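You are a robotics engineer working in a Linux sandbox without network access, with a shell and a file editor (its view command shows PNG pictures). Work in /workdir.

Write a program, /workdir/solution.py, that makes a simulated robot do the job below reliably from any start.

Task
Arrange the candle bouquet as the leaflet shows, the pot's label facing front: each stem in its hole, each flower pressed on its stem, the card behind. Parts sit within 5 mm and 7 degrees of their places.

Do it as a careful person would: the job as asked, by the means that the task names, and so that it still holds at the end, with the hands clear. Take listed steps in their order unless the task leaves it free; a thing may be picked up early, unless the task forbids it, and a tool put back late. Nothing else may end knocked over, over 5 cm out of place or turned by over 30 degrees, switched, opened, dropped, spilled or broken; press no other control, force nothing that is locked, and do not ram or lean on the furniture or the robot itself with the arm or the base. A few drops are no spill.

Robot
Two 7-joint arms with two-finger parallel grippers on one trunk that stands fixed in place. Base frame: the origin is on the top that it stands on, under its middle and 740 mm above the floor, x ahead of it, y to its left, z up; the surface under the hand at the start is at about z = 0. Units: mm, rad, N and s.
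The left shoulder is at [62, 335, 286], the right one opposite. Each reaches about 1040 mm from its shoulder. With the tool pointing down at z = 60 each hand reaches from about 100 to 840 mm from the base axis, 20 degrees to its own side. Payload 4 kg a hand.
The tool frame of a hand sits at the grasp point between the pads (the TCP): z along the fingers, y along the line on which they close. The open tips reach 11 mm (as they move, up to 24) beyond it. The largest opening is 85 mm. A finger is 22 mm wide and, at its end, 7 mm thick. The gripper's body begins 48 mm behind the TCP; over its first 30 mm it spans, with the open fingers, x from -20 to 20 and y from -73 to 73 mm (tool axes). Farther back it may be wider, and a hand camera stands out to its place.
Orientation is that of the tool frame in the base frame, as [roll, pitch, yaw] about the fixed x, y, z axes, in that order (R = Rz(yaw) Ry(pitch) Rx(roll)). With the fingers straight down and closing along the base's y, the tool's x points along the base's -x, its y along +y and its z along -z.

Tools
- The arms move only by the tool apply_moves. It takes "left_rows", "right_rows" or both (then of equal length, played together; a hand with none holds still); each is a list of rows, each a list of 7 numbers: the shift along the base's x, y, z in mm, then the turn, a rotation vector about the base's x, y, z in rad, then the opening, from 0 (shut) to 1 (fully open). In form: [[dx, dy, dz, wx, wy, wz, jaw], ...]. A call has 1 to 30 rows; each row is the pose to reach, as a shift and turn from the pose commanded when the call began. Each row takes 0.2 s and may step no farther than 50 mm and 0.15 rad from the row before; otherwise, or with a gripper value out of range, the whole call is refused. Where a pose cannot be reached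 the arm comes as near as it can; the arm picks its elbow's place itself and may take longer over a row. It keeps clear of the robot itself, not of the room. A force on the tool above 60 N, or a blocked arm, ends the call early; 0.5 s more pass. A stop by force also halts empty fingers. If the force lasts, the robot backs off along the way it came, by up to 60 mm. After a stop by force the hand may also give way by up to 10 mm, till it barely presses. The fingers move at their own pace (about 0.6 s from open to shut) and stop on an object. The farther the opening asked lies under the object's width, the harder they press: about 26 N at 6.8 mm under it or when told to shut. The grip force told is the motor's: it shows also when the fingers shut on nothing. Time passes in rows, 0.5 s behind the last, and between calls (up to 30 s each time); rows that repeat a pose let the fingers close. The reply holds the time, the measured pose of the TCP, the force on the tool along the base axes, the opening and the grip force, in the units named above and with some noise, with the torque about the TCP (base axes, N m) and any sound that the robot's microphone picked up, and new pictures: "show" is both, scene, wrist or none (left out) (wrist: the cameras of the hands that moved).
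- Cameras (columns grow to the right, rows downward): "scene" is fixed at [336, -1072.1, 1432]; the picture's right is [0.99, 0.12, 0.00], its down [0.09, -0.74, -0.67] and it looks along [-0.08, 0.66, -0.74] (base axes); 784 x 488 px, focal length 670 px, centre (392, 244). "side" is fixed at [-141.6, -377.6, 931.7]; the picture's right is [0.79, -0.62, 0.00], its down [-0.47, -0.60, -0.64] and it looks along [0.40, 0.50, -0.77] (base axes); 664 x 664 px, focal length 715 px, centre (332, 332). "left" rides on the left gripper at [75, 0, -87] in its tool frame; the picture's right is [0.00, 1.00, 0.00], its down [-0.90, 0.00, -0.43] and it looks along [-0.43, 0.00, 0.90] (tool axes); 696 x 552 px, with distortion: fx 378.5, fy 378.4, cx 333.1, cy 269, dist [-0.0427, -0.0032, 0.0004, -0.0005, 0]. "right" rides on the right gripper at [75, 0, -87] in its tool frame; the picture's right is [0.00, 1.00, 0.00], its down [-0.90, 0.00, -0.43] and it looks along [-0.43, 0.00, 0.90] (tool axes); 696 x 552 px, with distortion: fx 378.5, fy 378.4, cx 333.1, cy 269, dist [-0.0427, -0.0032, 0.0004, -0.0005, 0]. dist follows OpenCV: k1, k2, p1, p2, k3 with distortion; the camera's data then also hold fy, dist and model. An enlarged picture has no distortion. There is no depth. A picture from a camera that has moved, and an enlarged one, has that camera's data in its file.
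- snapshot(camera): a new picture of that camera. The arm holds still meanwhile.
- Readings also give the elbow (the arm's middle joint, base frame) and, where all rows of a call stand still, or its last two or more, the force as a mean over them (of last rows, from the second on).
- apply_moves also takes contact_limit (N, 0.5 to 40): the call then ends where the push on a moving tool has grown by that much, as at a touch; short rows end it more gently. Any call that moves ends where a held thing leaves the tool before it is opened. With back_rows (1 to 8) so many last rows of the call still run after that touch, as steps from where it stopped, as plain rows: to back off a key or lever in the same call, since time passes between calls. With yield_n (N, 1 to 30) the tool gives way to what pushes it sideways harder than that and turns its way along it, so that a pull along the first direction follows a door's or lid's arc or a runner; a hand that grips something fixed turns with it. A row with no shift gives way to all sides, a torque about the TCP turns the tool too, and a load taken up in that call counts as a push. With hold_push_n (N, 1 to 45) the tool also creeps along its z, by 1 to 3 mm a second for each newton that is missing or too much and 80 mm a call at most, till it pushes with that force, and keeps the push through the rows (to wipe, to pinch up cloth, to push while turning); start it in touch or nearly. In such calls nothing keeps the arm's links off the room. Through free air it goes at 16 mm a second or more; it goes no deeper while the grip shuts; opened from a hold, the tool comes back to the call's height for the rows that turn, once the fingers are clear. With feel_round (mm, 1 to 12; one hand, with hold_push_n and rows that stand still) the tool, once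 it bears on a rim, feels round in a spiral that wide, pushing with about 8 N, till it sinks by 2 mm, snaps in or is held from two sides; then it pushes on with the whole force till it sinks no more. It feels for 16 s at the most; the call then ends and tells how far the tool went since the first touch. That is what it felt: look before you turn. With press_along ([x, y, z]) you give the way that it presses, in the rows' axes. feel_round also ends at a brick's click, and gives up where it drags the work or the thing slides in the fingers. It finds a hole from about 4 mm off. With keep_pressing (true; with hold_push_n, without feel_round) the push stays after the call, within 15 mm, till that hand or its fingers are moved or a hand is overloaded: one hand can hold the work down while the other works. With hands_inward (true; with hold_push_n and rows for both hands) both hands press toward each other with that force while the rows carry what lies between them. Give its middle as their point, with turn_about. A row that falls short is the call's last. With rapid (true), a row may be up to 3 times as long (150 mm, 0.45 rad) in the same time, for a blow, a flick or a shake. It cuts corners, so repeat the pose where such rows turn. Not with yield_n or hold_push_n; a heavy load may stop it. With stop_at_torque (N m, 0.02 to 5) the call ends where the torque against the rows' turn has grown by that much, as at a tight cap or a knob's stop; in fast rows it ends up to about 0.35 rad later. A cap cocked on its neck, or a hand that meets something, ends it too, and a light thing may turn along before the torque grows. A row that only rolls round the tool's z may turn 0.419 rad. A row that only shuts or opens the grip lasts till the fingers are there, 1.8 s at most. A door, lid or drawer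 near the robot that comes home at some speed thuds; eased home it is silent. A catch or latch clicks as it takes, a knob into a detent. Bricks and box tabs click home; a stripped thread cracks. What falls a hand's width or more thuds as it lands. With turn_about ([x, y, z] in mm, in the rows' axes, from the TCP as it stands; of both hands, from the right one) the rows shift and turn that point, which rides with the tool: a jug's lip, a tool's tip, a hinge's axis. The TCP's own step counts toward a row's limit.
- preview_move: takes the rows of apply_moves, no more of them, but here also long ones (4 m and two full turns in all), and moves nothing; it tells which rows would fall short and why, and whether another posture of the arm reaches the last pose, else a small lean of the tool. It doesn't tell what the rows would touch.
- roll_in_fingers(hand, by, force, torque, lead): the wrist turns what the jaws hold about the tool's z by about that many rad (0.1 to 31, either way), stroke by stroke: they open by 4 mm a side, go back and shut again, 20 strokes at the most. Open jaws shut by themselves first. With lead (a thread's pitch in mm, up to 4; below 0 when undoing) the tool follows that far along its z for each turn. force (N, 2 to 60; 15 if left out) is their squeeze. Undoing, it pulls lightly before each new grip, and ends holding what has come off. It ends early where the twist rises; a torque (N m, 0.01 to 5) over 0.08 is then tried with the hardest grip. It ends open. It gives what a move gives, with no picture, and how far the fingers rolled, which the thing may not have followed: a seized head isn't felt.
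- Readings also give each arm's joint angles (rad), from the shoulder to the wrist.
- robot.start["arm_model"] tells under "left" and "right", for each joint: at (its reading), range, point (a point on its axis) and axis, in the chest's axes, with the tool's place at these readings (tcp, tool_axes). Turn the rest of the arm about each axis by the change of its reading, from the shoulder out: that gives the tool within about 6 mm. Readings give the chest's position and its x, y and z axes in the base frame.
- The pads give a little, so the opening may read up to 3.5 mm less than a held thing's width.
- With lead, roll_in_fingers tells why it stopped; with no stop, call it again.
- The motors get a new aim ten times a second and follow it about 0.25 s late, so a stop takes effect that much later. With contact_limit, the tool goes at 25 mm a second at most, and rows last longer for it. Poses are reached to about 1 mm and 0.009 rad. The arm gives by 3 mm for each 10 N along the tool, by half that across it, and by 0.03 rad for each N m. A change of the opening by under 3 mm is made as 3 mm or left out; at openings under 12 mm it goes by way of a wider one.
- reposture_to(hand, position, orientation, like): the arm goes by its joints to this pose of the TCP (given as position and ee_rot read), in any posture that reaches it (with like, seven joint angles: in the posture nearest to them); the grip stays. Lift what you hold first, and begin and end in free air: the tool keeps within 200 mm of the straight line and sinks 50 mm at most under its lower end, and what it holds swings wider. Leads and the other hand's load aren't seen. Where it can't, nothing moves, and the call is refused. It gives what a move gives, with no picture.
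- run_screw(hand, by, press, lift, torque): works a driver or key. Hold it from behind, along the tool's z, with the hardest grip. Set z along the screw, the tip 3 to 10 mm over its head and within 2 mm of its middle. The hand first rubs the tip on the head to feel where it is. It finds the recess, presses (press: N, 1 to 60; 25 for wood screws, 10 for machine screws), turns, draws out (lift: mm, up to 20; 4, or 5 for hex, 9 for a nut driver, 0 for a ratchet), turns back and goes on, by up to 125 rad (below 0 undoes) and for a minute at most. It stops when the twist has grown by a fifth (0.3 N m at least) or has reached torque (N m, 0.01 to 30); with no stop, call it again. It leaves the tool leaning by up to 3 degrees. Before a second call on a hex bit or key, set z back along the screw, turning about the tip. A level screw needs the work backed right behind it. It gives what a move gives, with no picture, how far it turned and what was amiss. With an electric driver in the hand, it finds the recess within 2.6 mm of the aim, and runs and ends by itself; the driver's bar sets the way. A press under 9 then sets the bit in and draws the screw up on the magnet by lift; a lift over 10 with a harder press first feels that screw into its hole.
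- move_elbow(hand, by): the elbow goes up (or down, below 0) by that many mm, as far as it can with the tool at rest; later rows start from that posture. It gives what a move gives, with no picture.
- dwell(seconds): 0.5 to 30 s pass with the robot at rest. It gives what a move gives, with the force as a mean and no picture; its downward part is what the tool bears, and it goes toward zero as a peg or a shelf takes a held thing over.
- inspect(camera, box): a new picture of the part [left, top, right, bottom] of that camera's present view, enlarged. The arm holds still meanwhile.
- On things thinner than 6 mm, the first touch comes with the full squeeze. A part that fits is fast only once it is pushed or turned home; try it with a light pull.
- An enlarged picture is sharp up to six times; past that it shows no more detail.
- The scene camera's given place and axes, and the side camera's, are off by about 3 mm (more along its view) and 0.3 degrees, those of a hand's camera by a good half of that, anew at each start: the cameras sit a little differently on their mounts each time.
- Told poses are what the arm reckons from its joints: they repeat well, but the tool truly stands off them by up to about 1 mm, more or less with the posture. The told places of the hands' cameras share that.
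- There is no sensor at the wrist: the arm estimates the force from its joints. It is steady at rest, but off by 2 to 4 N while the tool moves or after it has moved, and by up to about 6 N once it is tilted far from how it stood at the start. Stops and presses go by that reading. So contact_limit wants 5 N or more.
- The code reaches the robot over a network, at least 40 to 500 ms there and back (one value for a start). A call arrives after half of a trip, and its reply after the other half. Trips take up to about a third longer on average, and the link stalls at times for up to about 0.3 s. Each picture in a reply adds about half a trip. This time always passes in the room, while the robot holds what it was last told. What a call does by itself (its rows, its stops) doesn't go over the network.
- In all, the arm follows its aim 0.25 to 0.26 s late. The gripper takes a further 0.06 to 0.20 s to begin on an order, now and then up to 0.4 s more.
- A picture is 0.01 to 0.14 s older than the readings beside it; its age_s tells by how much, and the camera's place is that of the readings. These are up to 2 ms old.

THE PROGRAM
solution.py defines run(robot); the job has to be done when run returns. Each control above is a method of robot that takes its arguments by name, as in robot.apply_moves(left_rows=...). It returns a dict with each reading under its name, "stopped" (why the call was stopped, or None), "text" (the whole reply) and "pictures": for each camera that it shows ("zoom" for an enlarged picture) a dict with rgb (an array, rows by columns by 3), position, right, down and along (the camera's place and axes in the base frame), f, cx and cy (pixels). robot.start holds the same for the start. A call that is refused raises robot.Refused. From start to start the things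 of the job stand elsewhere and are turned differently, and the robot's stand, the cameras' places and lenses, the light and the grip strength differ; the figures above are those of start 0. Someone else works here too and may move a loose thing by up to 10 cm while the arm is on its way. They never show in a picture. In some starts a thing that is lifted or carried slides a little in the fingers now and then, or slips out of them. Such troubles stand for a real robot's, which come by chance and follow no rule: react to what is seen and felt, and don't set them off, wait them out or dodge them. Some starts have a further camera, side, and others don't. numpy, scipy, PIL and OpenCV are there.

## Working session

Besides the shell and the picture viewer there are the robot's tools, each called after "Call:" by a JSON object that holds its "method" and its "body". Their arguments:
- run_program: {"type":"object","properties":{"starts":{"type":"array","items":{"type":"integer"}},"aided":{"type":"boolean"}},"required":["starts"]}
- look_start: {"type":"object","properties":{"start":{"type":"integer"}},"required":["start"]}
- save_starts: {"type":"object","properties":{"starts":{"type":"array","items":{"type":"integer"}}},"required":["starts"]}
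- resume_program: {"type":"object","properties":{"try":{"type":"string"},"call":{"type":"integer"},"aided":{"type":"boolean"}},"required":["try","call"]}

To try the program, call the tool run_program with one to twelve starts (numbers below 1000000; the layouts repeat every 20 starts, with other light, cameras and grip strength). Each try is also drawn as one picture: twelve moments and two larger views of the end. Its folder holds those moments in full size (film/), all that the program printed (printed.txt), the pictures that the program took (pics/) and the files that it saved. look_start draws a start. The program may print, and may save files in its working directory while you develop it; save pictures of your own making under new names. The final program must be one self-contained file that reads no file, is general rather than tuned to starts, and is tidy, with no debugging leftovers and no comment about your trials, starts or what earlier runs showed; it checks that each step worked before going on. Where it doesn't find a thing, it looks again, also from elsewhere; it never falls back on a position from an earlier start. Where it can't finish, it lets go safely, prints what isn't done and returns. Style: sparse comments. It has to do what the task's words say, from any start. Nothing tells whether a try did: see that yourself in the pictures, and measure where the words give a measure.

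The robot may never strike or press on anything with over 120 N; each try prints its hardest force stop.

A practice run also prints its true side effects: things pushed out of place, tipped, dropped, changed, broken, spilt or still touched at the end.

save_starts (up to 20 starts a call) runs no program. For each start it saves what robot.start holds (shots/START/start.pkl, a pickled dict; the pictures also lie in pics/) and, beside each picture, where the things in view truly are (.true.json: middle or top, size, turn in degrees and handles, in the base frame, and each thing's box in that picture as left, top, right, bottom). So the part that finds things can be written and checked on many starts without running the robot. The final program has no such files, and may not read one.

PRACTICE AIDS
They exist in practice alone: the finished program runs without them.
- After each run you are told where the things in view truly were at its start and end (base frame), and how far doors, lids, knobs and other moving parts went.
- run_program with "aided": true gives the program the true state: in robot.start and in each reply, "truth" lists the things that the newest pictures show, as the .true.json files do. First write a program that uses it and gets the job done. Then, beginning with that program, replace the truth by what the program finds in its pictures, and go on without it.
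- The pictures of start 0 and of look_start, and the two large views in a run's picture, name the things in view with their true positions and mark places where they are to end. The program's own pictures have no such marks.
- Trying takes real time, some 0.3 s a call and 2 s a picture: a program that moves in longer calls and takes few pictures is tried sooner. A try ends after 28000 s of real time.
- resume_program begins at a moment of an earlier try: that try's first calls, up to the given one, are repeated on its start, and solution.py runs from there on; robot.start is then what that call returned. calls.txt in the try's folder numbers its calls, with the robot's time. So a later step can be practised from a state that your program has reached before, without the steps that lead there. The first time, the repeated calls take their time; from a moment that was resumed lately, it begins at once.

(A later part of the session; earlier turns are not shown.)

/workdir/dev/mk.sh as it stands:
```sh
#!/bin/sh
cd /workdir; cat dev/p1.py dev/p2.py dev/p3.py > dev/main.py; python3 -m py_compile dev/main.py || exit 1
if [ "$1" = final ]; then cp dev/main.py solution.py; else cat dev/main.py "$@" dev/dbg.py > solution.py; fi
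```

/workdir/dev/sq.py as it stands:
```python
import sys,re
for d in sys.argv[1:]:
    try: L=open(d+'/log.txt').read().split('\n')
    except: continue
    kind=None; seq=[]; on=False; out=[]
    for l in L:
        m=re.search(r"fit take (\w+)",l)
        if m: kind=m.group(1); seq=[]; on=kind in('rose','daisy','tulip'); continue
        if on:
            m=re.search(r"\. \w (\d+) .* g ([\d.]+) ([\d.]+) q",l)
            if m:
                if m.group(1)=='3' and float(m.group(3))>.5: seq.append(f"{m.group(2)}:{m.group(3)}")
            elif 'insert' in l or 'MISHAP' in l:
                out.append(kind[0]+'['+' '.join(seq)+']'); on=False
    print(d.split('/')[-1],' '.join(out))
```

Call:
{"method": "run_program", "body": {"starts": [67,59], "aided": true}}

```text
start 67: the program ran to its end; ended at 746 s after 367 calls; force stops 0; side effects: none; picture: runs/043_start67/film.png
truly, at the start (base frame, mm): long stem middle [488.0, 170.0, 78.0], turned -90.0 degrees; medium stem middle [389.0, 171.0, 63.0], turned -90.0 degrees; medium stem middle [439.0, 171.0, 63.0], turned -90.0 degrees; short stem middle [290.0, 170.0, 48.0], turned -90.0 degrees; short stem middle [240.0, 170.0, 48.0], turned -90.0 degrees; short stem middle [340.0, 170.0, 48.0], turned -90.0 degrees; card pick middle [367.0, 279.0, 98.0], turned -90.0 degrees; wax rose middle [365.0, -320.0, 49.0], turned -90.0 degrees; wax tulip middle [460.0, -320.0, 51.0], turned -90.0 degrees; wax tulip middle [270.0, -225.0, 51.0], turned -90.0 degrees; wax daisy middle [270.0, -320.0, 45.0], turned -90.0 degrees; wax rose middle [460.0, -225.0, 49.0], turned -90.0 degrees; wax daisy middle [365.0, -225.0, 45.0], turned -90.0 degrees; flower pot middle [365.0, -20.0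, 44.0], turned -90.0 degrees; bouquet leaflet middle [635.0, -20.0, 133.0], turned -90.0 degrees; pale work board middle [365.0, -20.0, 19.0], turned -90.0 degrees
truly, at the end (base frame, mm): long stem middle [366.0, -21.0, 103.0], turned -92.0 degrees; medium stem middle [394.0, 28.0, 88.0], turned -98.0 degrees; medium stem middle [393.0, -68.0, 88.0], turned -90.0 degrees; short stem middle [309.0, -21.0, 73.0], turned -101.0 degrees; short stem middle [337.0, -69.0, 73.0], turned -76.0 degrees; short stem middle [338.0, 29.0, 73.0], turned -82.0 degrees; card pick middle [421.0, -20.0, 123.0], turned -90.0 degrees; wax rose middle [368.0, -23.0, 182.0], turned -86.0 degrees; wax tulip middle [393.0, -66.0, 154.0], turned -106.0 degrees; wax tulip middle [396.0, 27.0, 154.0], turned -90.0 degrees; wax daisy middle [339.0, -69.0, 118.0], turned -91.0 degrees; wax rose middle [310.0, -22.0, 122.0], turned -88.0 degrees; wax daisy middle [339.0, 29.0, 118.0], turned 27.0 degrees
[293 insert] daisy at hole 2: it slipped out of the fingers
The bouquet is arranged.
t 746.1 pics 96 cpu 166 MB 416

start 59: the program ran to its end; ended at 892 s after 430 calls; force stops 0; side effects: none; picture: runs/043_start59/film.png
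truly, at the start (base frame, mm): long stem middle [438.0, 120.0, 78.0], turned -90.0 degrees; medium stem middle [339.0, 121.0, 63.0], turned -90.0 degrees; medium stem middle [389.0, 121.0, 63.0], turned -90.0 degrees; short stem middle [240.0, 120.0, 48.0], turned -90.0 degrees; short stem middle [190.0, 120.0, 48.0], turned -90.0 degrees; short stem middle [290.0, 120.0, 48.0], turned -90.0 degrees; card pick middle [317.0, 228.0, 98.0], turned -90.0 degrees; wax rose middle [315.0, -370.0, 49.0], turned -90.0 degrees; wax tulip middle [410.0, -370.0, 51.0], turned -90.0 degrees; wax tulip middle [220.0, -275.0, 51.0], turned -90.0 degrees; wax daisy middle [220.0, -370.0, 45.0], turned -90.0 degrees; wax rose middle [410.0, -275.0, 49.0], turned -90.0 degrees; wax daisy middle [315.0, -275.0, 45.0], turned -90.0 degrees; flower pot middle [315.0, -70.0, 44.0], turned -90.0 degrees; bouquet leaflet middle [585.0, -70.0, 133.0], turned -90.0 degrees; pale work board middle [315.0, -70.0, 19.0], turned -90.0 degrees
truly, at the end (base frame, mm): long stem middle [316.0, -69.0, 103.0], turned -91.0 degrees; medium stem middle [343.0, -21.0, 88.0], turned -82.0 degrees; medium stem middle [344.0, -119.0, 88.0], turned -87.0 degrees; short stem middle [258.0, -70.0, 73.0], turned -96.0 degrees; short stem middle [287.0, -119.0, 73.0], turned -89.0 degrees; short stem middle [287.0, -21.0, 73.0], turned -88.0 degrees; card pick middle [372.0, -69.0, 123.0], turned -90.0 degrees; wax rose middle [317.0, -67.0, 182.0], turned -94.0 degrees; wax tulip middle [346.0, -120.0, 154.0], turned -70.0 degrees; wax tulip middle [344.0, -21.0, 154.0], turned -93.0 degrees; wax daisy middle [285.0, -119.0, 118.0], turned -90.0 degrees; wax rose middle [257.0, -69.0, 122.0], turned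 -88.0 degrees; wax daisy middle [286.0, -20.0, 118.0], turned -91.0 degrees
[552 hover] tulip at hole 5: it slipped out of the fingers
The bouquet is arranged.
t 892.3 pics 98 cpu 179 MB 419
```

```bash
cd /workdir; python3 dev/scan.py runs/043_*; python3 dev/sq.py runs/043_*; grep -n "MISHAP" -B6 runs/043_start67/log.txt | cut -c1-170; grep -n "MISHAP" -B6 runs/043_start59/log.txt | cut -c1-170; for d in runs/043_*; do echo $d; awk '/ press \[/{p=1} / fit check_placed/{if(p)print ""; p=0} p&&/ \. /{match($0,/F \[[^]]*\]/); f=substr($0,RSTART+3,RLENGTH-4); n=split(f,a," "); match($0,/ g [0-9.]+ [0-9.]+/); printf "%s(%s)%s ", a[n], substr($0,RSTART+3,RLENGTH-3), ($0~/snap/?"SNAP":"")}' $d/log.txt; done
```

```text
043_start59 lean 2.2 1.8 2.1 1.1 3.4 3.6 1.4 F12 low 0.91 0.59 0.73 0.55 0.60 ['551.6 MISHAP in hover it slipped out of the fingers', "('daisy', 4)x2", "('tulip', 5)x2", 'slid daisy 8mm 2d']
043_start67 lean 2.2 2.1 2.1 3.4 2.5 4.2 0.0 F12 low 0.96 0.66 0.71 0.56 0.67 ['293.1 MISHAP in insert it slipped out of the fingers', 'slid tulip 15mm 1d']
043_start59 r[42.5:6.4] d[42.5:4.1] d[42.9:6.0] t[34.3:5.8] t[34.3:6.4] t[34.7:8.0] r[42.1:6.5]
043_start67 r[42.0:6.7] d[42.8:4.3] d[43.6:8.8] d[42.8:5.3] t[33.6:4.4] t[34.8:7.5] r[42.0:7.8]
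213- 286.8     . r 1 [ 366.  -225.7   95.4] F [1.7 0.  2. ] g 61.2 0.1 q [ 0.2  0.7 -0.4  1.9  0.4  1.1  0. ] 
214- 289.0     . r 8 [ 366.4 -225.3   56.3] F [0.8 1.2 3.3] g 61.2 0.0 q [ 0.2  0.7 -0.4  1.9  0.4  1.  -0. ] 
215- 290.4     . r 3 [ 366.3 -225.4   56.2] F [0.8 1.6 3.4] g 46.4 0.1 q [ 0.2  0.7 -0.4  1.9  0.4  1.  -0. ] 
216- 291.8     . r 3 [ 366.3 -225.3   56.3] F [0.4 1.9 3.8] g 42.8 4.3 q [ 0.2  0.7 -0.4  1.9  0.4  1.  -0. ] 
217- 291.8 insert ['right', ('daisy', 2)]
218- 293.1     . r 3 [ 366.2 -225.1   92.4] F [1.3 1.3 2. ] g 42.8 3.9 q [ 0.2  0.7 -0.4  1.9  0.4  1.1  0. ] 
219: 293.1 MISHAP in insert it slipped out of the fingers
407- 546.8     . r 3 [ 410.8 -369.8   61.1] F [-0.1 -2.   2.1] g 36.7 0.0 q [-0.   0.7  0.2  1.8 -0.3  1.  -0. ] 
408- 548.3     . r 3 [ 410.8 -369.8   61.1] F [ 0.  -1.8  2.3] g 34.3 6.4 q [-0.   0.7  0.2  1.8 -0.3  1.  -0. ] 
409- 548.3 insert ['right', ('tulip', 5)]
410- 549.6     . r 3 [ 410.5 -370.2   96.9] F [-1.7  0.  -2.3] g 34.3 6.1 q [-0.   0.7  0.3  1.8 -0.3  1.1 -0.1] 
411- 549.6 hover ['right', ('tulip', 5)]
412- 551.6     . r 9 [ 368.9 -215.9  160. ] F [ 0.7  0.6 -3. ] g 31.6 0.0 q [ 0.3  0.5  0.2  1.9 -0.3  1.2 -0.4] ['stopped in row 6 (right hand): the held thing left the 
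413: 551.6 MISHAP in hover it slipped out of the fingers
runs/043_start59
1.9(42.5 6.8) 10.3(42.5 6.7) 9.7(42.5 7.3) 9.4(42.5 6.7) 9.9(42.5 6.6) 9.8(42.5 6.7) 2.6(58.5 0.0) -1.1(58.5 0.1) -1.2(58.5 0.0) -1.1(44.5 0.0) -0.8(42.5 9.6) -0.9(42.5 8.8) -1.(42.5 12.6) -1.1(42.5 4.7) -1.(42.5 17.3) -1.1(42.5 7.7) -1.1(42.5 17.5) -1.1(42.5 10.6) -1.(42.5 23.9) 5.6(42.5 24.5) 8.9(42.5 24.4) 11.9(42.5 24.7)SNAP 2.(42.5 23.9) -0.4(58.9 0.1) -0.1(58.9 0.0) 
1.7(42.9 4.7) 7.4(42.9 4.8)SNAP 1.4(42.9 4.6) 1.8(60.1 0.0) -0.4(60.1 0.1) 
2.(42.9 6.6) 9.1(42.9 7.3) 9.7(42.9 7.3) 9.3(42.9 6.5) 9.5(42.9 6.7) 8.2(42.9 6.5) 0.6(60.1 0.1) -1.6(60.1 0.1) -1.6(60.1 0.0) -1.7(60.1 0.1) -1.7(46.0 0.1) -1.5(42.9 6.8) -1.5(42.9 6.5) -1.4(42.9 17.6) -1.5(42.9 7.6) -1.4(42.9 17.6) -1.4(42.9 10.9) -1.4(42.9 19.1) 4.4(42.9 19.5) 8.7(42.9 19.0)SNAP 0.9(42.9 18.8) 0.(60.8 0.1) -2.9(60.8 0.0) 
1.6(34.3 5.9) 7.(34.3 6.7) 7.6(34.3 7.6) 9.3(34.3 8.5) 9.2(34.3 8.0) 8.3(33.9 6.8) 0.(51.1 0.0) -1.1(51.1 0.0) -0.8(51.1 0.0) -0.7(51.1 0.0) -0.7(51.1 0.1) -0.6(37.1 0.0) -0.4(33.9 6.2) -0.4(33.9 6.3) -0.4(33.9 17.3) -0.5(33.9 7.5) -0.5(33.9 18.2) 3.2(33.9 17.8) 7.3(33.9 18.7) 11.1(33.9 17.7)SNAP 2.(33.9 17.7) 0.4(50.7 0.1) -1.8(50.7 0.1) 
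0.6(35.1 9.6) 8.1(34.7 9.5) 10.1(34.7 9.3)SNAP -2.3(34.7 9.3) -0.5(50.7 0.0) -0.6(50.7 0.0) 
1.2(42.5 7.3) 6.9(42.5 7.8)SNAP 2.(42.5 7.1) -1.6(42.5 6.9) -1.4(58.1 0.0) -1.(58.5 0.1) 
runs/043_start67
1.5(42.4 7.9) 8.4(42.4 7.8)SNAP 0.5(42.4 7.8) 0.8(58.4 0.1) 0.4(58.4 0.0) 
3.2(44.0 9.5) 6.9(44.0 9.9)SNAP 2.3(44.0 10.0) 2.3(60.0 0.0) 0.8(60.0 0.2) 
0.1(43.2 6.3) 6.9(42.8 6.2) 7.9(42.8 5.2) 6.6(42.8 6.2)SNAP -1.1(42.8 5.2) -0.4(60.0 0.0) 0.5(60.0 0.1) 
2.2(34.0 7.4) 7.1(34.0 7.8) 6.6(34.0 7.2)SNAP 0.7(34.0 7.8) 0.9(51.2 0.1) 1.4(51.2 0.2) 
1.8(34.8 7.9) 10.1(34.8 9.0) 11.4(34.8 9.0)SNAP 3.6(34.8 9.9) 2.7(50.8 0.0) -0.1(50.8 0.1) 
1.4(42.4 7.8) 9.5(42.4 8.1) 9.1(42.4 8.0)SNAP 5.8(42.4 8.0) 1.3(42.4 7.6) 1.6(58.0 0.1) 1.2(58.0 0.1) 
```

```bash
cd /workdir; dev/mk.sh
```

```text
(no output)
```

Call:
{"method": "run_program", "body": {"starts": [72,73,74,75,76,77,78,79]}}

```text
start 72: the program ran to its end; ended at 624 s after 331 calls; force stops 0; side effects: none; picture: runs/044_start72/film.png
truly, at the start (base frame, mm): long stem middle [488.0, 20.0, 78.0], turned -90.0 degrees; medium stem middle [389.0, 21.0, 63.0], turned -90.0 degrees; medium stem middle [439.0, 21.0, 63.0], turned -90.0 degrees; short stem middle [290.0, 20.0, 48.0], turned -90.0 degrees; short stem middle [240.0, 20.0, 48.0], turned -90.0 degrees; short stem middle [340.0, 20.0, 48.0], turned -90.0 degrees; card pick middle [367.0, 129.0, 98.0], turned -90.0 degrees; wax rose middle [365.0, -470.0, 49.0], turned -90.0 degrees; wax tulip middle [460.0, -470.0, 51.0], turned -90.0 degrees; wax tulip middle [270.0, -375.0, 51.0], turned -90.0 degrees; wax daisy middle [270.0, -470.0, 45.0], turned -90.0 degrees; wax rose middle [460.0, -375.0, 49.0], turned -90.0 degrees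; wax daisy middle [365.0, -375.0, 45.0], turned -90.0 degrees; bouquet leaflet middle [635.0, -170.0, 133.0], turned -90.0 degrees; flower pot middle [365.0, -170.0, 44.0], turned -90.0 degrees
truly, at the end (base frame, mm): long stem middle [366.0, -170.0, 103.0], turned -94.0 degrees; medium stem middle [393.0, -122.0, 88.0], turned -95.0 degrees; medium stem middle [392.0, -218.0, 88.0], turned -88.0 degrees; short stem middle [309.0, -170.0, 73.0], turned -86.0 degrees; short stem middle [337.0, -219.0, 73.0], turned -79.0 degrees; short stem middle [337.0, -121.0, 73.0], turned -86.0 degrees; card pick middle [421.0, -172.0, 123.0], turned -90.0 degrees; wax rose middle [369.0, -171.0, 182.0], turned -90.0 degrees; wax tulip middle [389.0, -218.0, 154.0], turned -81.0 degrees; wax tulip middle [392.0, -124.0, 154.0], turned -90.0 degrees; wax daisy middle [336.0, -219.0, 118.0], turned -90.0 degrees; wax rose middle [310.0, -168.0, 122.0], turned -84.0 degrees; wax daisy middle [338.0, -120.0, 118.0], turned -90.0 degrees
The bouquet is arranged.
t 624.1 pics 82 cpu 139 MB 414

start 73: the program ran to its end; ended at 627 s after 329 calls; force stops 0; side effects: none; picture: runs/044_start73/film.png
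truly, at the start (base frame, mm): long stem middle [438.0, 70.0, 78.0], turned -90.0 degrees; medium stem middle [339.0, 71.0, 63.0], turned -90.0 degrees; medium stem middle [389.0, 71.0, 63.0], turned -90.0 degrees; short stem middle [240.0, 70.0, 48.0], turned -90.0 degrees; short stem middle [190.0, 70.0, 48.0], turned -90.0 degrees; short stem middle [290.0, 70.0, 48.0], turned -90.0 degrees; card pick middle [317.0, 178.0, 98.0], turned -90.0 degrees; wax rose middle [315.0, -420.0, 49.0], turned -90.0 degrees; wax tulip middle [410.0, -420.0, 51.0], turned -90.0 degrees; wax tulip middle [220.0, -325.0, 51.0], turned -90.0 degrees; wax daisy middle [220.0, -420.0, 45.0], turned -90.0 degrees; wax rose middle [410.0, -325.0, 49.0], turned -90.0 degrees; wax daisy middle [315.0, -325.0, 45.0], turned -90.0 degrees; bouquet leaflet middle [585.0, -120.0, 133.0], turned -90.0 degrees; flower pot middle [315.0, -120.0, 44.0], turned -90.0 degrees; pale work board middle [315.0, -120.0, 19.0], turned -90.0 degrees
truly, at the end (base frame, mm): long stem middle [314.0, -120.0, 103.0], turned -90.0 degrees; medium stem middle [343.0, -73.0, 88.0], turned -104.0 degrees; medium stem middle [342.0, -169.0, 88.0], turned -97.0 degrees; short stem middle [259.0, -121.0, 73.0], turned -100.0 degrees; short stem middle [288.0, -169.0, 73.0], turned -91.0 degrees; short stem middle [287.0, -71.0, 73.0], turned -87.0 degrees; card pick middle [373.0, -120.0, 123.0], turned -90.0 degrees; wax rose middle [313.0, -120.0, 182.0], turned -86.0 degrees; wax tulip middle [341.0, -170.0, 154.0], turned -82.0 degrees; wax tulip middle [342.0, -75.0, 154.0], turned -83.0 degrees; wax daisy middle [289.0, -169.0, 118.0], turned -87.0 degrees; wax rose middle [260.0, -121.0, 122.0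], turned -88.0 degrees; wax daisy middle [286.0, -70.0, 118.0], turned -87.0 degrees
The bouquet is arranged.
t 626.8 pics 82 cpu 131 MB 418

start 74: the program ran to its end; ended at 723 s after 331 calls; force stops 0; side effects: none; picture: runs/044_start74/film.png
truly, at the start (base frame, mm): long stem middle [438.0, 120.0, 78.0], turned -90.0 degrees; medium stem middle [339.0, 121.0, 63.0], turned -90.0 degrees; medium stem middle [389.0, 121.0, 63.0], turned -90.0 degrees; short stem middle [240.0, 120.0, 48.0], turned -90.0 degrees; short stem middle [190.0, 120.0, 48.0], turned -90.0 degrees; short stem middle [290.0, 120.0, 48.0], turned -90.0 degrees; card pick middle [317.0, 228.0, 98.0], turned -90.0 degrees; wax rose middle [315.0, -370.0, 49.0], turned -90.0 degrees; wax tulip middle [410.0, -370.0, 51.0], turned -90.0 degrees; wax tulip middle [220.0, -275.0, 51.0], turned -90.0 degrees; wax daisy middle [220.0, -370.0, 45.0], turned -90.0 degrees; wax rose middle [410.0, -275.0, 49.0], turned -90.0 degrees; wax daisy middle [315.0, -275.0, 45.0], turned -90.0 degrees; bouquet leaflet middle [585.0, -70.0, 133.0], turned -90.0 degrees; flower pot middle [315.0, -70.0, 44.0], turned -90.0 degrees; pale work board middle [315.0, -70.0, 19.0], turned -90.0 degrees
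truly, at the end (base frame, mm): long stem middle [315.0, -69.0, 103.0], turned -92.0 degrees; medium stem middle [344.0, -22.0, 88.0], turned -102.0 degrees; medium stem middle [343.0, -119.0, 88.0], turned -90.0 degrees; short stem middle [259.0, -70.0, 73.0], turned -77.0 degrees; short stem middle [288.0, -119.0, 73.0], turned -91.0 degrees; short stem middle [287.0, -21.0, 73.0], turned -93.0 degrees; card pick middle [368.0, -70.0, 123.0], turned -90.0 degrees; wax rose middle [315.0, -67.0, 182.0], turned -90.0 degrees; wax tulip middle [343.0, -121.0, 154.0], turned -79.0 degrees; wax tulip middle [346.0, -24.0, 154.0], turned -104.0 degrees; wax daisy middle [289.0, -119.0, 118.0], turned -90.0 degrees; wax rose middle [257.0, -71.0, 122.0], turned -97.0 degrees; wax daisy middle [286.0, -20.0, 118.0], turned -91.0 degrees
The bouquet is arranged.
t 722.7 pics 82 cpu 130 MB 418

start 75: the program ran to its end; ended at 609 s after 328 calls; force stops 0; side effects: none; picture: runs/044_start75/film.png
truly, at the start (base frame, mm): long stem middle [438.0, 120.0, 78.0], turned -90.0 degrees; medium stem middle [339.0, 121.0, 63.0], turned -90.0 degrees; medium stem middle [389.0, 121.0, 63.0], turned -90.0 degrees; short stem middle [240.0, 120.0, 48.0], turned -90.0 degrees; short stem middle [190.0, 120.0, 48.0], turned -90.0 degrees; short stem middle [290.0, 120.0, 48.0], turned -90.0 degrees; card pick middle [317.0, 228.0, 98.0], turned -90.0 degrees; wax rose middle [315.0, -370.0, 49.0], turned -90.0 degrees; wax tulip middle [410.0, -370.0, 51.0], turned -90.0 degrees; wax tulip middle [220.0, -275.0, 51.0], turned -90.0 degrees; wax daisy middle [220.0, -370.0, 45.0], turned -90.0 degrees; wax rose middle [410.0, -275.0, 49.0],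 turned -90.0 degrees; wax daisy middle [315.0, -275.0, 45.0], turned -90.0 degrees; flower pot middle [315.0, -70.0, 44.0], turned -90.0 degrees; bouquet leaflet middle [585.0, -70.0, 133.0], turned -90.0 degrees; pale work board middle [315.0, -70.0, 19.0], turned -90.0 degrees
truly, at the end (base frame, mm): long stem middle [316.0, -70.0, 103.0], turned -97.0 degrees; medium stem middle [342.0, -22.0, 88.0], turned -95.0 degrees; medium stem middle [342.0, -118.0, 88.0], turned -86.0 degrees; short stem middle [259.0, -70.0, 73.0], turned -75.0 degrees; short stem middle [288.0, -118.0, 73.0], turned -96.0 degrees; short stem middle [288.0, -22.0, 73.0], turned -100.0 degrees; card pick middle [373.0, -70.0, 123.0], turned -90.0 degrees; wax rose middle [318.0, -69.0, 182.0], turned -88.0 degrees; wax tulip middle [340.0, -118.0, 154.0], turned -66.0 degrees; wax tulip middle [340.0, -22.0, 154.0], turned -75.0 degrees; wax daisy middle [289.0, -118.0, 118.0], turned -86.0 degrees; wax rose middle [258.0, -68.0, 122.0], turned -94.0 degrees; wax daisy middle [289.0, -22.0, 118.0], turned -89.0 degrees
The bouquet is arranged.
t 609.3 pics 82 cpu 137 MB 416

start 76: the program ran to its end; ended at 655 s after 327 calls; force stops 0; side effects: none; picture: runs/044_start76/film.png
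truly, at the start (base frame, mm): long stem middle [438.0, 120.0, 78.0], turned -90.0 degrees; medium stem middle [339.0, 121.0, 63.0], turned -90.0 degrees; medium stem middle [389.0, 121.0, 63.0], turned -90.0 degrees; short stem middle [240.0, 120.0, 48.0], turned -90.0 degrees; short stem middle [190.0, 120.0, 48.0], turned -90.0 degrees; short stem middle [290.0, 120.0, 48.0], turned -90.0 degrees; card pick middle [317.0, 228.0, 98.0], turned -90.0 degrees; wax rose middle [315.0, -370.0, 49.0], turned -90.0 degrees; wax tulip middle [410.0, -370.0, 51.0], turned -90.0 degrees; wax tulip middle [220.0, -275.0, 51.0], turned -90.0 degrees; wax daisy middle [220.0, -370.0, 45.0], turned -90.0 degrees; wax rose middle [410.0, -275.0, 49.0], turned -90.0 degrees; wax daisy middle [315.0, -275.0, 45.0], turned -90.0 degrees; flower pot middle [315.0, -70.0, 44.0], turned -90.0 degrees; bouquet leaflet middle [585.0, -70.0, 133.0], turned -90.0 degrees; pale work board middle [315.0, -70.0, 19.0], turned -90.0 degrees
truly, at the end (base frame, mm): long stem middle [316.0, -71.0, 103.0], turned -98.0 degrees; medium stem middle [342.0, -22.0, 88.0], turned -81.0 degrees; medium stem middle [342.0, -119.0, 88.0], turned -95.0 degrees; short stem middle [258.0, -70.0, 73.0], turned -91.0 degrees; short stem middle [287.0, -118.0, 73.0], turned -100.0 degrees; short stem middle [286.0, -22.0, 73.0], turned -76.0 degrees; card pick middle [371.0, -72.0, 123.0], turned -90.0 degrees; wax rose middle [319.0, -73.0, 182.0], turned -3.0 degrees; wax tulip middle [340.0, -119.0, 154.0], turned -85.0 degrees; wax tulip middle [340.0, -24.0, 154.0], turned -87.0 degrees; wax daisy middle [287.0, -117.0, 118.0], turned -90.0 degrees; wax rose middle [257.0, -70.0, 122.0], turned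 -91.0 degrees; wax daisy middle [285.0, -23.0, 118.0], turned -90.0 degrees
The bouquet is arranged.
t 654.7 pics 82 cpu 136 MB 412

start 77: the program ran to its end; ended at 638 s after 327 calls; force stops 0; side effects: none; picture: runs/044_start77/film.png
truly, at the start (base frame, mm): long stem middle [438.0, 120.0, 78.0], turned -90.0 degrees; medium stem middle [339.0, 121.0, 63.0], turned -90.0 degrees; medium stem middle [389.0, 121.0, 63.0], turned -90.0 degrees; short stem middle [240.0, 120.0, 48.0], turned -90.0 degrees; short stem middle [190.0, 120.0, 48.0], turned -90.0 degrees; short stem middle [290.0, 120.0, 48.0], turned -90.0 degrees; card pick middle [317.0, 229.0, 98.0], turned -90.0 degrees; wax rose middle [315.0, -370.0, 49.0], turned -90.0 degrees; wax tulip middle [410.0, -370.0, 51.0], turned -90.0 degrees; wax tulip middle [220.0, -275.0, 51.0], turned -90.0 degrees; wax daisy middle [220.0, -370.0, 45.0], turned -90.0 degrees; wax rose middle [410.0, -275.0, 49.0], turned -90.0 degrees; wax daisy middle [315.0, -275.0, 45.0], turned -90.0 degrees; flower pot middle [315.0, -70.0, 44.0], turned -90.0 degrees; bouquet leaflet middle [585.0, -70.0, 133.0], turned -90.0 degrees; pale work board middle [315.0, -70.0, 19.0], turned -90.0 degrees
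truly, at the end (base frame, mm): long stem middle [315.0, -71.0, 103.0], turned -95.0 degrees; medium stem middle [342.0, -21.0, 88.0], turned -90.0 degrees; medium stem middle [342.0, -118.0, 88.0], turned -104.0 degrees; short stem middle [259.0, -70.0, 73.0], turned -63.0 degrees; short stem middle [287.0, -119.0, 73.0], turned -103.0 degrees; short stem middle [287.0, -21.0, 73.0], turned -73.0 degrees; card pick middle [368.0, -70.0, 123.0], turned -90.0 degrees; wax rose middle [315.0, -74.0, 182.0], turned -90.0 degrees; wax tulip middle [340.0, -117.0, 154.0], turned -67.0 degrees; wax tulip middle [340.0, -20.0, 154.0], turned -90.0 degrees; wax daisy middle [287.0, -121.0, 118.0], turned -96.0 degrees; wax rose middle [257.0, -68.0, 122.0], turned -92.0 degrees; wax daisy middle [287.0, -19.0, 118.0], turned -89.0 degrees
The bouquet is arranged.
t 638.4 pics 82 cpu 136 MB 418

start 78: the program ran to its end; ended at 1778 s after 633 calls; force stops 0; side effects: none; picture: runs/044_start78/film.png
truly, at the start (base frame, mm): long stem middle [438.0, 120.0, 78.0], turned -90.0 degrees; medium stem middle [339.0, 121.0, 63.0], turned -90.0 degrees; medium stem middle [389.0, 121.0, 63.0], turned -90.0 degrees; short stem middle [240.0, 120.0, 48.0], turned -90.0 degrees; short stem middle [190.0, 120.0, 48.0], turned -90.0 degrees; short stem middle [290.0, 120.0, 48.0], turned -90.0 degrees; card pick middle [317.0, 228.0, 98.0], turned -90.0 degrees; wax rose middle [315.0, -370.0, 49.0], turned -90.0 degrees; wax tulip middle [410.0, -370.0, 51.0], turned -90.0 degrees; wax tulip middle [220.0, -275.0, 51.0], turned -90.0 degrees; wax daisy middle [220.0, -370.0, 45.0], turned -90.0 degrees; wax rose middle [410.0, -275.0, 49.0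], turned -90.0 degrees; wax daisy middle [315.0, -275.0, 45.0], turned -90.0 degrees; bouquet leaflet middle [585.0, -70.0, 133.0], turned -90.0 degrees; flower pot middle [315.0, -70.0, 44.0], turned -90.0 degrees; pale work board middle [315.0, -70.0, 19.0], turned -90.0 degrees
truly, at the end (base frame, mm): long stem middle [317.0, -70.0, 103.0], turned -87.0 degrees; medium stem middle [342.0, -22.0, 88.0], turned -88.0 degrees; medium stem middle [343.0, -118.0, 88.0], turned -76.0 degrees; short stem middle [258.0, -70.0, 73.0], turned -89.0 degrees; short stem middle [287.0, -118.0, 73.0], turned -89.0 degrees; short stem middle [287.0, -21.0, 73.0], turned -102.0 degrees; card pick middle [369.0, -70.0, 123.0], turned -90.0 degrees; wax rose middle [319.0, -71.0, 182.0], turned -94.0 degrees; wax tulip middle [342.0, -116.0, 154.0], turned -92.0 degrees; wax tulip middle [339.0, -23.0, 154.0], turned -90.0 degrees; wax daisy middle [288.0, -117.0, 118.0], turned -90.0 degrees; wax rose middle [257.0, -71.0, 122.0], turned -91.0 degrees; wax daisy middle [286.0, -20.0, 118.0], turned -90.0 degrees
[627 review] card at hole 0: the card is not in its place
[854 find_fallen] card at hole 0: the card was not found
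[1076 find_fallen] card at hole 0: the card was not found
[1312 find_fallen] card at hole 0: the card was not found
[1557 find_fallen] card at hole 0: the card was not found
The bouquet is arranged.
t 1777.6 pics 182 cpu 733 MB 413

start 79: the program ran to its end; ended at 654 s after 331 calls; force stops 0; side effects: none; picture: runs/044_start79/film.png
truly, at the start (base frame, mm): long stem middle [438.0, 120.0, 78.0], turned -90.0 degrees; medium stem middle [339.0, 121.0, 63.0], turned -90.0 degrees; medium stem middle [389.0, 121.0, 63.0], turned -90.0 degrees; short stem middle [240.0, 120.0, 48.0], turned -90.0 degrees; short stem middle [190.0, 120.0, 48.0], turned -90.0 degrees; short stem middle [290.0, 120.0, 48.0], turned -90.0 degrees; card pick middle [317.0, 229.0, 98.0], turned -90.0 degrees; wax rose middle [315.0, -370.0, 49.0], turned -90.0 degrees; wax tulip middle [410.0, -370.0, 51.0], turned -90.0 degrees; wax tulip middle [220.0, -275.0, 51.0], turned -90.0 degrees; wax daisy middle [220.0, -370.0, 45.0], turned -90.0 degrees; wax rose middle [410.0, -275.0, 49.0], turned -90.0 degrees; wax daisy middle [315.0, -275.0, 45.0], turned -90.0 degrees; flower pot middle [315.0, -70.0, 44.0], turned -90.0 degrees; bouquet leaflet middle [585.0, -70.0, 133.0], turned -90.0 degrees; pale work board middle [315.0, -70.0, 19.0], turned -90.0 degrees
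truly, at the end (base frame, mm): long stem middle [316.0, -69.0, 103.0], turned -84.0 degrees; medium stem middle [342.0, -22.0, 88.0], turned -90.0 degrees; medium stem middle [342.0, -119.0, 88.0], turned -103.0 degrees; short stem middle [259.0, -70.0, 73.0], turned -89.0 degrees; short stem middle [288.0, -119.0, 73.0], turned -100.0 degrees; short stem middle [287.0, -22.0, 73.0], turned -81.0 degrees; card pick middle [373.0, -71.0, 123.0], turned -90.0 degrees; wax rose middle [317.0, -68.0, 182.0], turned -97.0 degrees; wax tulip middle [340.0, -119.0, 154.0], turned -79.0 degrees; wax tulip middle [339.0, -22.0, 154.0], turned -93.0 degrees; wax daisy middle [289.0, -118.0, 118.0], turned -90.0 degrees; wax rose middle [258.0, -69.0, 122.0], turned -95.0 degrees; wax daisy middle [289.0, -22.0, 118.0], turned -90.0 degrees
The bouquet is arranged.
t 653.5 pics 82 cpu 136 MB 419
```

```bash
cd /workdir; python3 dev/scan.py runs/044_*; python3 dev/sq.py runs/044_* | cut -c1-260; awk '$1>585 && $1<630' runs/044_start78/log.txt | cut -c1-175
```

```text
044_start72 lean ~3.5 2.5 1.3 2.5 3.9 3.8 1.5 F11 low 0.99 0.65 0.78 0.66 0.65 []
044_start73 lean ~1.9 1.9 2.8 3.4 2.1 1.3 2.4 F13 low 0.97 0.59 0.69 0.56 0.63 []
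044_start74 lean ~3.2 2.0 1.7 2.9 3.1 3.0 0.9 F12 low 0.92 0.61 0.67 0.56 0.64 []
044_start75 lean ~2.1 1.5 1.6 4.0 3.8 3.2 2.0 F10 low 0.98 0.61 0.65 0.55 0.72 []
044_start76 lean ~2.5 2.3 1.3 4.0 3.9 4.6 1.9 F12 low 0.98 0.58 0.64 0.54 0.69 []
044_start77 lean ~3.0 2.4 2.0 3.4 3.6 3.4 2.5 F12 low 0.98 0.59 0.65 0.59 0.86 []
044_start78 lean ~1.8 2.8 2.7 2.9 3.1 5.6 2.5 F16 low 0.95 0.60 0.67 0.62 0.48 ['626.9 MISHAP in review the card is not in its place', '853.7 MISHAP in find_fallen the card was not found', '1075.8 MISHAP in find_fallen the card was not found', '1311.5 MISHAP in find_fallen the card was not found', '1557.2 MISHAP in find_fallen the card was not found', "('card', 0)x2"]
044_start79 lean ~2.6 2.1 2.7 3.1 2.3 4.8 5.2 F11 low 0.97 0.63 0.69 0.68 0.64 []
044_start72 r[41.9:7.5 41.9:7.6 41.9:12.0 41.9:4.3 41.9:13.4] d[42.4:5.9 42.4:5.7 42.4:12.1] d[42.4:5.5 42.4:5.8 42.4:11.8 42.4:4.5 42.4:13.7] t[33.6:6.8 33.6:5.9 33.6:12.3] t[34.4:7.6 34.4:7.1 34.4:12.2] r[42.4:7.4 42.4:7.1 41.9:14.7]
044_start73 r[42.0:9.3 42.0:9.3 42.0:16.5] d[43.2:7.1 43.2:7.1 42.8:15.9] d[42.8:7.8 42.8:6.9 42.4:15.6] t[34.4:8.9 34.4:8.6 34.4:16.4] t[34.0:10.1 34.0:9.9 34.0:13.3] r[42.0:9.9 42.0:9.6 42.0:16.4]
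044_start74 r[41.6:8.4 41.6:8.4 41.6:13.7] d[44.0:11.0 44.0:11.3 43.6:18.1] d[42.4:6.6 42.4:6.6 42.0:16.8] t[33.2:9.0 33.2:9.8 33.2:14.6] t[34.4:9.6 34.4:9.7 34.0:17.6] r[42.0:10.7 42.0:10.4 42.0:13.9]
044_start75 r[41.4:7.8 41.4:7.9 41.4:15.6] d[42.9:7.5 42.9:7.4 42.5:14.6] d[43.3:7.7 43.3:8.2 43.3:15.5] t[33.7:9.0 33.7:16.2] t[34.0:8.3 34.0:7.6 34.0:15.6] r[42.2:11.8 42.5:1.0 42.2:14.8]
044_start76 r[40.9:5.3 40.9:5.2 40.9:16.2] d[42.3:7.4 42.3:6.9 42.3:14.6] d[42.3:8.3 42.3:7.6 42.3:12.2] t[33.9:7.6 33.9:8.0 33.9:15.0] t[34.8:10.2 34.8:1.0 34.5:14.0] r[42.0:10.1 42.3:1.0 42.0:14.1]
044_start77 r[41.1:6.6 41.1:6.2 41.1:13.2] d[42.5:5.6 42.5:6.1 42.5:13.7] d[44.0:9.8 44.4:1.9 44.0:14.2] t[34.0:6.2 34.0:6.6 34.0:13.4] t[34.8:9.0 34.8:9.4 34.8:13.6] r[42.2:7.5 42.2:6.9 42.2:13.8]
044_start78 r[40.9:7.4 40.9:16.4] d[42.3:8.0 42.3:8.0 42.3:15.2] d[43.5:12.0 43.5:12.5 43.5:16.3] t[33.6:8.1 33.6:7.4 33.6:14.9] t[34.5:11.3 34.5:11.3 34.5:15.4] r[42.0:10.3 42.0:10.1 42.0:15.8]
044_start79 r[41.4:6.9 41.4:7.5 41.0:14.5] d[42.9:5.4 42.9:5.3 42.6:14.6] d[42.9:7.3 42.9:6.9 42.6:12.1] t[33.4:7.2 33.4:7.0 33.4:12.4] t[33.8:8.5 33.8:7.6 33.8:12.0 34.6:3.0 33.8:16.5] r[42.2:9.3 42.2:9.5 42.2:12.6]
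 586.3     . l 1 [370.9 -70.6 246.8] F [-1.6 -0.9  0.7] g 8.1 42.1 q [ 0.9  0.7 -0.2  1.1  0.2  1.6  0.5] 
 591.0     . l 20 [370.8 -70.9 201.2] F [-1.2 -1.6  5.2] g 8.1 42.6 q [ 0.9  0.7 -0.2  1.2  0.3  1.5  0.5] 
 592.4     . l 3 [370.7 -71.  199.3] F [-0.7 -1.5  1. ] g 27.5 0.0 q [ 0.9  0.7 -0.2  1.2  0.3  1.5  0.5] 
 593.8     . l 4 [371.3 -70.9 262.5] F [0.5 0.2 0.2] g 27.5 0.0 q [ 0.9  0.7 -0.2  1.   0.3  1.7  0.5] 
 593.8   fit check_placed card pic [77] moved [-0.5 -0.  -0.1] tilt 1.9 match 91 err None None 0.3s
 593.8 review []
 598.1     . l 15 [311.7 -71.1 292.6] F [-0.6 -0.2 -0.1] g 27.5 0.0 q [ 1.1  0.4  0.1  1.4 -0.   1.4 -1. ] 
 599.7     . l 3 [311.1 -70.5 292.9] F [0.1 0.3 0.4] g 85.3 0.1 q [ 1.1  0.4  0.1  1.4 -0.   1.3 -1. ] 
 604.7     . l 20 [275.3 -71.  285.1] F [-0.4 -0.2  0. ] g 85.3 0.0 q [ 1.   0.5 -0.4  1.3  0.4  1.5  0.8] 
 607.0     . l 8 [260.6 -71.1 282.9] F [ 0.1 -0.1  0.9] g 85.3 0.0 q [ 1.   0.3 -0.5  1.7  0.6  1.2  1.4] 
 611.9     . l 20 [332.3 164.2 359.4] F [0.  0.4 0.6] g 85.3 0.2 q [ 0.5  0.1 -0.1  1.6  0.   1.6  0.3] 
 614.1     . l 8 [361.  258.5 390.2] F [-1.1  0.4 -0.3] g 85.3 0.1 q [ 0.3 -0.   0.1  1.6 -0.   1.5 -0.2] 
 617.2     . r 8 [311.8 -71.5 292.5] F [ 0.  -1.4  0.3] g 58.9 0.1 q [ 0.7  0.2 -0.1  1.7  0.   1.3 -0.8] 
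 619.6     . r 3 [311.  -70.7 292.4] F [-0.7 -1.2  0. ] g 84.7 0.0 q [ 0.7  0.2 -0.1  1.7  0.   1.3 -0.8] 
 624.6     . r 20 [275.4 -70.7 285.1] F [ 0.4 -1.4  0.4] g 84.7 0.1 q [ 0.7  0.2 -0.5  1.8  0.4  1.3  0.9] 
 626.9     . r 8 [260.9 -71.3 283. ] F [ 0.6 -0.2  0.5] g 84.7 0.1 q [ 0.6 -0.  -0.6  2.   0.4  1.   1.7] 
 626.9   fit review pot pic [78, 79, 80, 81] moved [-0.5 -0.1 -0.5] tilt 0.0 match 63 err None None 1.5s
 626.9   fit review rose pic [78, 79, 80, 81] moved [-1.4 -0.   0. ] tilt 0.5 match 84 err None None 0.9s
 626.9   fit review daisy pic [78, 79, 80, 81] moved [-0.6  2.2  0.2] tilt 0.1 match 85 err None None 0.5s
 626.9   fit review daisy pic [78, 79, 80, 81] moved [ 1.7  1.5 -0.1] tilt 0.2 match 83 err None None 0.3s
 626.9   fit review tulip pic [78, 79, 80, 81] moved [-3.3 -0.6  0.2] tilt 0.7 match 78 err None None 0.8s
 626.9   fit review tulip pic [78, 79, 80, 81] moved [-1.4  2.1  0.3] tilt 0.7 match 73 err None None 0.6s
 626.9   fit review rose pic [78, 79, 80, 81] moved [ 6.2  1.  -0.6] tilt 1.2 match 76 err None None 0.7s
 626.9   fit review card pic [78, 79, 80, 81] moved [9.2 1.9 0.8] tilt 1.1 match 48 err None None 1.0s
 626.9 MISHAP in review the card is not in its place
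 626.9 withdraw []
```

```bash
cd /workdir; awk '$1>630' runs/044_start78/log.txt | grep -v " \. [lr] " | grep -v "overview\|withdraw\|find_pot\|recover" | cut -c1-150 | head -90
```

```text
 644.1 find_fallen ['card']
 686.0   hunt card pics [84, 85, 86, 87, 88, 89] 8.3s truth []
 686.0      cand [479.  -79.8   9.2] tilt 85 score 0.81
 686.0      cand [481.9 -32.9   6.6] tilt 87 score 0.81
 686.0      cand [475.8  -4.8  11.4] tilt 90 score 0.80
 686.0   fit find_fallen card pic [84, 85, 86, 87, 88, 89] moved [-0.6 -0.2  3.5] tilt 87.7 match 37 err None None 0.9s
 686.0   fit find_fallen card pic [84, 85, 86, 87, 88, 89] moved [-4.5 -3.3  3.2] tilt 90.1 match 37 err None None 0.9s
 686.0   fit find_fallen card pic [84, 85, 86, 87, 88, 89] moved [ 1.1 -0.7 -1.4] tilt 88.0 match 33 err None None 0.9s
 686.0   fit find_fallen card pic [84, 85, 86, 87, 88, 89] moved [ 1.4 -1.5 -0.6] tilt 90.6 match 38 err None None 0.9s
 686.0   fit find_fallen card pic [84, 85, 86, 87, 88, 89] moved [-0.8  0.8  0.1] tilt 87.9 match 39 err None None 0.8s
 686.0   fit find_fallen card pic [84, 85, 86, 87, 88, 89] moved [ 4.3 -1.5 -0.9] tilt 91.7 match 40 err None None 0.9s
 686.0   fit find_fallen card pic [84, 85, 86, 87, 88, 89] moved [ 1.1 -0.4 -2.8] tilt 90.4 match 43 err None None 0.9s
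 686.0   fit find_fallen card pic [84, 85, 86, 87, 88, 89] moved [ 2.1 -4.3 -4.9] tilt 94.5 match 41 err None None 0.9s
 686.0   fit find_fallen card pic [84, 85, 86, 87, 88, 89] moved [-4.8  3.6  6.8] tilt 87.0 match 40 err None None 0.9s
 686.0   fit find_fallen card pic [84, 85, 86, 87, 88, 89] moved [ 1.4 -3.1 -1.2] tilt 82.6 match 37 err None None 0.9s
 686.0   fit find_fallen card pic [84, 85, 86, 87, 88, 89] moved [ 3.4  6.5 -1.3] tilt 65.6 match 42 err None None 0.9s
 686.0   fit find_fallen card pic [84, 85, 86, 87, 88, 89] moved [ 1.  -3.7 -2.1] tilt 88.8 match 52 err None None 0.9s
 686.0   fit find_fallen card pic [84, 85, 86, 87, 88, 89] moved [-2.9 -0.2  4.7] tilt 88.9 match 40 err None None 0.9s
 686.0   fit find_fallen card pic [84, 85, 86, 87, 88, 89] moved [-1.  -3.   0.7] tilt 82.2 match 38 err None None 0.9s
 686.0   fit find_fallen card pic [84, 85, 86, 87, 88, 89] moved [-1.7  0.2  5.1] tilt 80.8 match 35 err None None 0.9s
 686.0   fit find_fallen card pic [84, 85, 86, 87, 88, 89] moved [ 1.6 -1.2  5.3] tilt 76.8 match 32 err None None 0.9s
 686.0   fit find_fallen card pic [84, 85, 86, 87, 88, 89] moved [ 0.8 -0.   3.4] tilt 90.2 match 56 err None None 0.9s
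 686.0   fit find_fallen card pic [84, 85, 86, 87, 88, 89] moved [-0.3  0.3 -1.7] tilt 88.0 match 37 err None None 0.9s
 686.0   fit find_fallen card pic [84, 85, 86, 87, 88, 89] moved [ 2.1 -1.7 -2.9] tilt 65.2 match 43 err None None 0.8s
 686.0   fit find_fallen card pic [84, 85, 86, 87, 88, 89] moved [ 5.   0.3 -5.5] tilt 90.7 match 39 err None None 0.9s
 686.0 look_closely []
 740.7   hunt card pics [90, 91, 92, 93] 5.6s truth []
 740.7      cand [476.6   0.5   0.1] tilt 101 score 0.81
 740.7      cand [478.   11.6   8.9] tilt 107 score 0.80
 740.7      cand [477.9 -36.1  17.6] tilt 75 score 0.80
 740.7   fit look_closely card pic [90, 91, 92, 93] moved [-4.6  0.3 -5.4] tilt 95.7 match 29 err None None 0.8s
 740.7   fit look_closely card pic [90, 91, 92, 93] moved [-1.2 -4.1 -9.1] tilt 105.2 match 31 err None None 0.8s
 740.7   fit look_closely card pic [90, 91, 92, 93] moved [-2.1  1.3  1.5] tilt 75.5 match 32 err None None 0.8s
 740.7   fit look_closely card pic [90, 91, 92, 93] moved [-4.1 -1.6 -2.2] tilt 76.7 match 34 err None None 0.8s
 740.7   fit look_closely card pic [90, 91, 92, 93] moved [-5.6 -3.6 -3.5] tilt 90.9 match 53 err None None 0.8s
 740.7   fit look_closely card pic [90, 91, 92, 93] moved [-2.3 -2.4  9.6] tilt 90.3 match 56 err None None 0.8s
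 740.7   fit look_closely card pic [90, 91, 92, 93] moved [-1.8  0.6  3.1] tilt 96.8 match 37 err None None 0.8s
 740.7   fit look_closely card pic [90, 91, 92, 93] moved [-2.6 -0.1  3.5] tilt 76.8 match 43 err None None 0.9s
 740.7   fit look_closely card pic [90, 91, 92, 93] moved [-5.9 -3.5  1. ] tilt 89.3 match 34 err None None 0.8s
 740.7   fit look_closely card pic [90, 91, 92, 93] moved [-3.5  2.7 -5.8] tilt 98.4 match 35 err None None 0.8s
 740.7   fit look_closely card pic [90, 91, 92, 93] moved [-2.4 -0.1 -3.2] tilt 96.0 match 29 err None None 0.9s
 740.7   fit look_closely card pic [90, 91, 92, 93] moved [-4.1 -0.3  5.3] tilt 82.5 match 37 err None None 0.9s
 740.7   fit look_closely card pic [90, 91, 92, 93] moved [0.8 3.  0.1] tilt 101.9 match 36 err None None 0.8s
 740.7   fit look_closely card pic [90, 91, 92, 93] moved [-4.6 -0.4  3.7] tilt 85.8 match 36 err None None 0.8s
 740.7   fit look_closely card pic [90, 91, 92, 93] moved [-2.8 -3.1 10.1] tilt 89.5 match 49 err None None 0.9s
 740.7   fit look_closely card pic [90, 91, 92, 93] moved [ 2.5 -7.8  0.4] tilt 89.8 match 37 err None None 0.8s
 740.7   fit look_closely card pic [90, 91, 92, 93] moved [-0.  -0.5  0.4] tilt 90.5 match 56 err None None 0.8s
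 740.7   fit look_closely card pic [90, 91, 92, 93] moved [ 0.  -0.2 -0. ] tilt 90.9 match 53 err None None 0.8s
 740.7   fit look_closely card pic [90, 91, 92, 93] moved [-0.1 -0.8  0.7] tilt 90.0 match 42 err None None 0.8s
 740.7   fit look_closely card pic [90, 91, 92, 93] moved [-0.4  2.4  2.5] tilt 77.8 match 42 err None None 0.8s
 740.7   hunt card pics [84, 85, 86, 87, 88, 89] 8.2s truth []
 740.7      cand [476.9  -0.6  10.5] tilt 89 score 0.79
 740.7      cand [475.4   2.3  14.3] tilt 101 score 0.79
 740.7      cand [481.1 -22.    7.5] tilt 85 score 0.79
 740.7   fit find_fallen card pic [84, 85, 86, 87, 88, 89] moved [-1.5  0.2  0.2] tilt 87.4 match 44 err None None 1.0s
 740.7   fit find_fallen card pic [84, 85, 86, 87, 88, 89] moved [ 6.4 -0.4 -7.2] tilt 96.6 match 39 err None None 1.0s
 740.7   fit find_fallen card pic [84, 85, 86, 87, 88, 89] moved [-5.7 -4.6  3.9] tilt 89.6 match 38 err None None 0.9s
 740.7   fit find_fallen card pic [84, 85, 86, 87, 88, 89] moved [ 1.   0.6 -2. ] tilt 91.2 match 44 err None None 0.8s
 740.7   fit find_fallen card pic [84, 85, 86, 87, 88, 89] moved [-1.7 -1.5  3. ] tilt 90.6 match 43 err None None 0.9s
 740.7   fit find_fallen card pic [84, 85, 86, 87, 88, 89] moved [ 0.7  3.3 -0.9] tilt 89.5 match 40 err None None 0.8s
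 740.7   fit find_fallen card pic [84, 85, 86, 87, 88, 89] moved [-0.2 -3.8 -3.3] tilt 92.5 match 39 err None None 0.9s
 740.7   fit find_fallen card pic [84, 85, 86, 87, 88, 89] moved [1.2 0.6 2.1] tilt 92.0 match 40 err None None 0.8s
 740.7   fit find_fallen card pic [84, 85, 86, 87, 88, 89] moved [ 2.8 -1.6 -0.2] tilt 72.8 match 37 err None None 0.9s
 740.7   fit find_fallen card pic [84, 85, 86, 87, 88, 89] moved [ 1.6  1.6 -1. ] tilt 81.5 match 37 err None None 0.8s
 740.7   fit find_fallen card pic [84, 85, 86, 87, 88, 89] moved [-0.5 -0.9 -1.2] tilt 89.6 match 43 err None None 0.9s
 740.7   fit find_fallen card pic [84, 85, 86, 87, 88, 89] moved [-2.8  1.3  4.8] tilt 82.5 match 39 err None None 0.9s
 740.7   fit find_fallen card pic [84, 85, 86, 87, 88, 89] moved [ 4.1 -3.8 -1.5] tilt 73.4 match 37 err None None 0.9s
 740.7   fit find_fallen card pic [84, 85, 86, 87, 88, 89] moved [ 2.8 -2.   0.2] tilt 95.2 match 35 err None None 0.7s
 740.7   fit find_fallen card pic [84, 85, 86, 87, 88, 89] moved [-4.2  0.1  2.3] tilt 85.2 match 31 err None None 0.8s
 740.7   fit find_fallen card pic [84, 85, 86, 87, 88, 89] moved [-0.   5.  -0.3] tilt 82.2 match 42 err None None 0.8s
 740.7   fit find_fallen card pic [84, 85, 86, 87, 88, 89] moved [-0.1 -1.  -0. ] tilt 87.5 match 46 err None None 0.9s
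 740.7   fit find_fallen card pic [84, 85, 86, 87, 88, 89] moved [ 0.9  1.3 -1.5] tilt 90.4 match 44 err None None 0.8s
 740.7   fit find_fallen card pic [84, 85, 86, 87, 88, 89] moved [ 0.5 -3.5  2.1] tilt 90.0 match 43 err None None 0.8s
 740.7   fit find_fallen card pic [84, 85, 86, 87, 88, 89] moved [-0.1 -2.   0.1] tilt 89.6 match 43 err None None 0.7s
 740.7 look_closely []
 797.8   hunt card pics [94, 95, 96, 97] 3.7s truth []
 797.8      cand [476.3 -22.4  13.8] tilt 86 score 0.82
 797.8      cand [476.2  -2.8   1.4] tilt 97 score 0.81
 797.8      cand [ 476.  -105.6    4.6] tilt 83 score 0.80
 797.8   fit look_closely card pic [94, 95, 96, 97] moved [ 1.1 -0.2  4.4] tilt 89.5 match 43 err None None 0.6s
 797.8   fit look_closely card pic [94, 95, 96, 97] moved [-0.5  0.7 -9.6] tilt 90.2 match 45 err None None 0.6s
 797.8   fit look_closely card pic [94, 95, 96, 97] moved [-6.5  1.8 -3.4] tilt 80.6 match 35 err None None 0.5s
 797.8   fit look_closely card pic [94, 95, 96, 97] moved [-4.2  1.5 -8.6] tilt 101.3 match 33 err None None 0.6s
 797.8   fit look_closely card pic [94, 95, 96, 97] moved [-7.1 -1.2 -4.5] tilt 103.6 match 36 err None None 0.6s
 797.8   fit look_closely card pic [94, 95, 96, 97] moved [ 1.8  1.3 -1.2] tilt 88.9 match 42 err None None 0.5s
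 797.8   fit look_closely card pic [94, 95, 96, 97] moved [-0.6 -2.9 -6.9] tilt 95.5 match 40 err None None 0.6s
 797.8   fit look_closely card pic [94, 95, 96, 97] moved [-0.   2.9  0.8] tilt 104.6 match 35 err None None 0.6s
 797.8   fit look_closely card pic [94, 95, 96, 97] moved [-3.9  4.4  4.3] tilt 96.9 match 36 err None None 0.6s
 797.8   fit look_closely card pic [94, 95, 96, 97] moved [-1.5 -1.8  2.8] tilt 111.3 match 37 err None None 0.6s
 797.8   fit look_closely card pic [94, 95, 96, 97] moved [-2.6  0.3  0. ] tilt 85.0 match 45 err None None 0.6s
```

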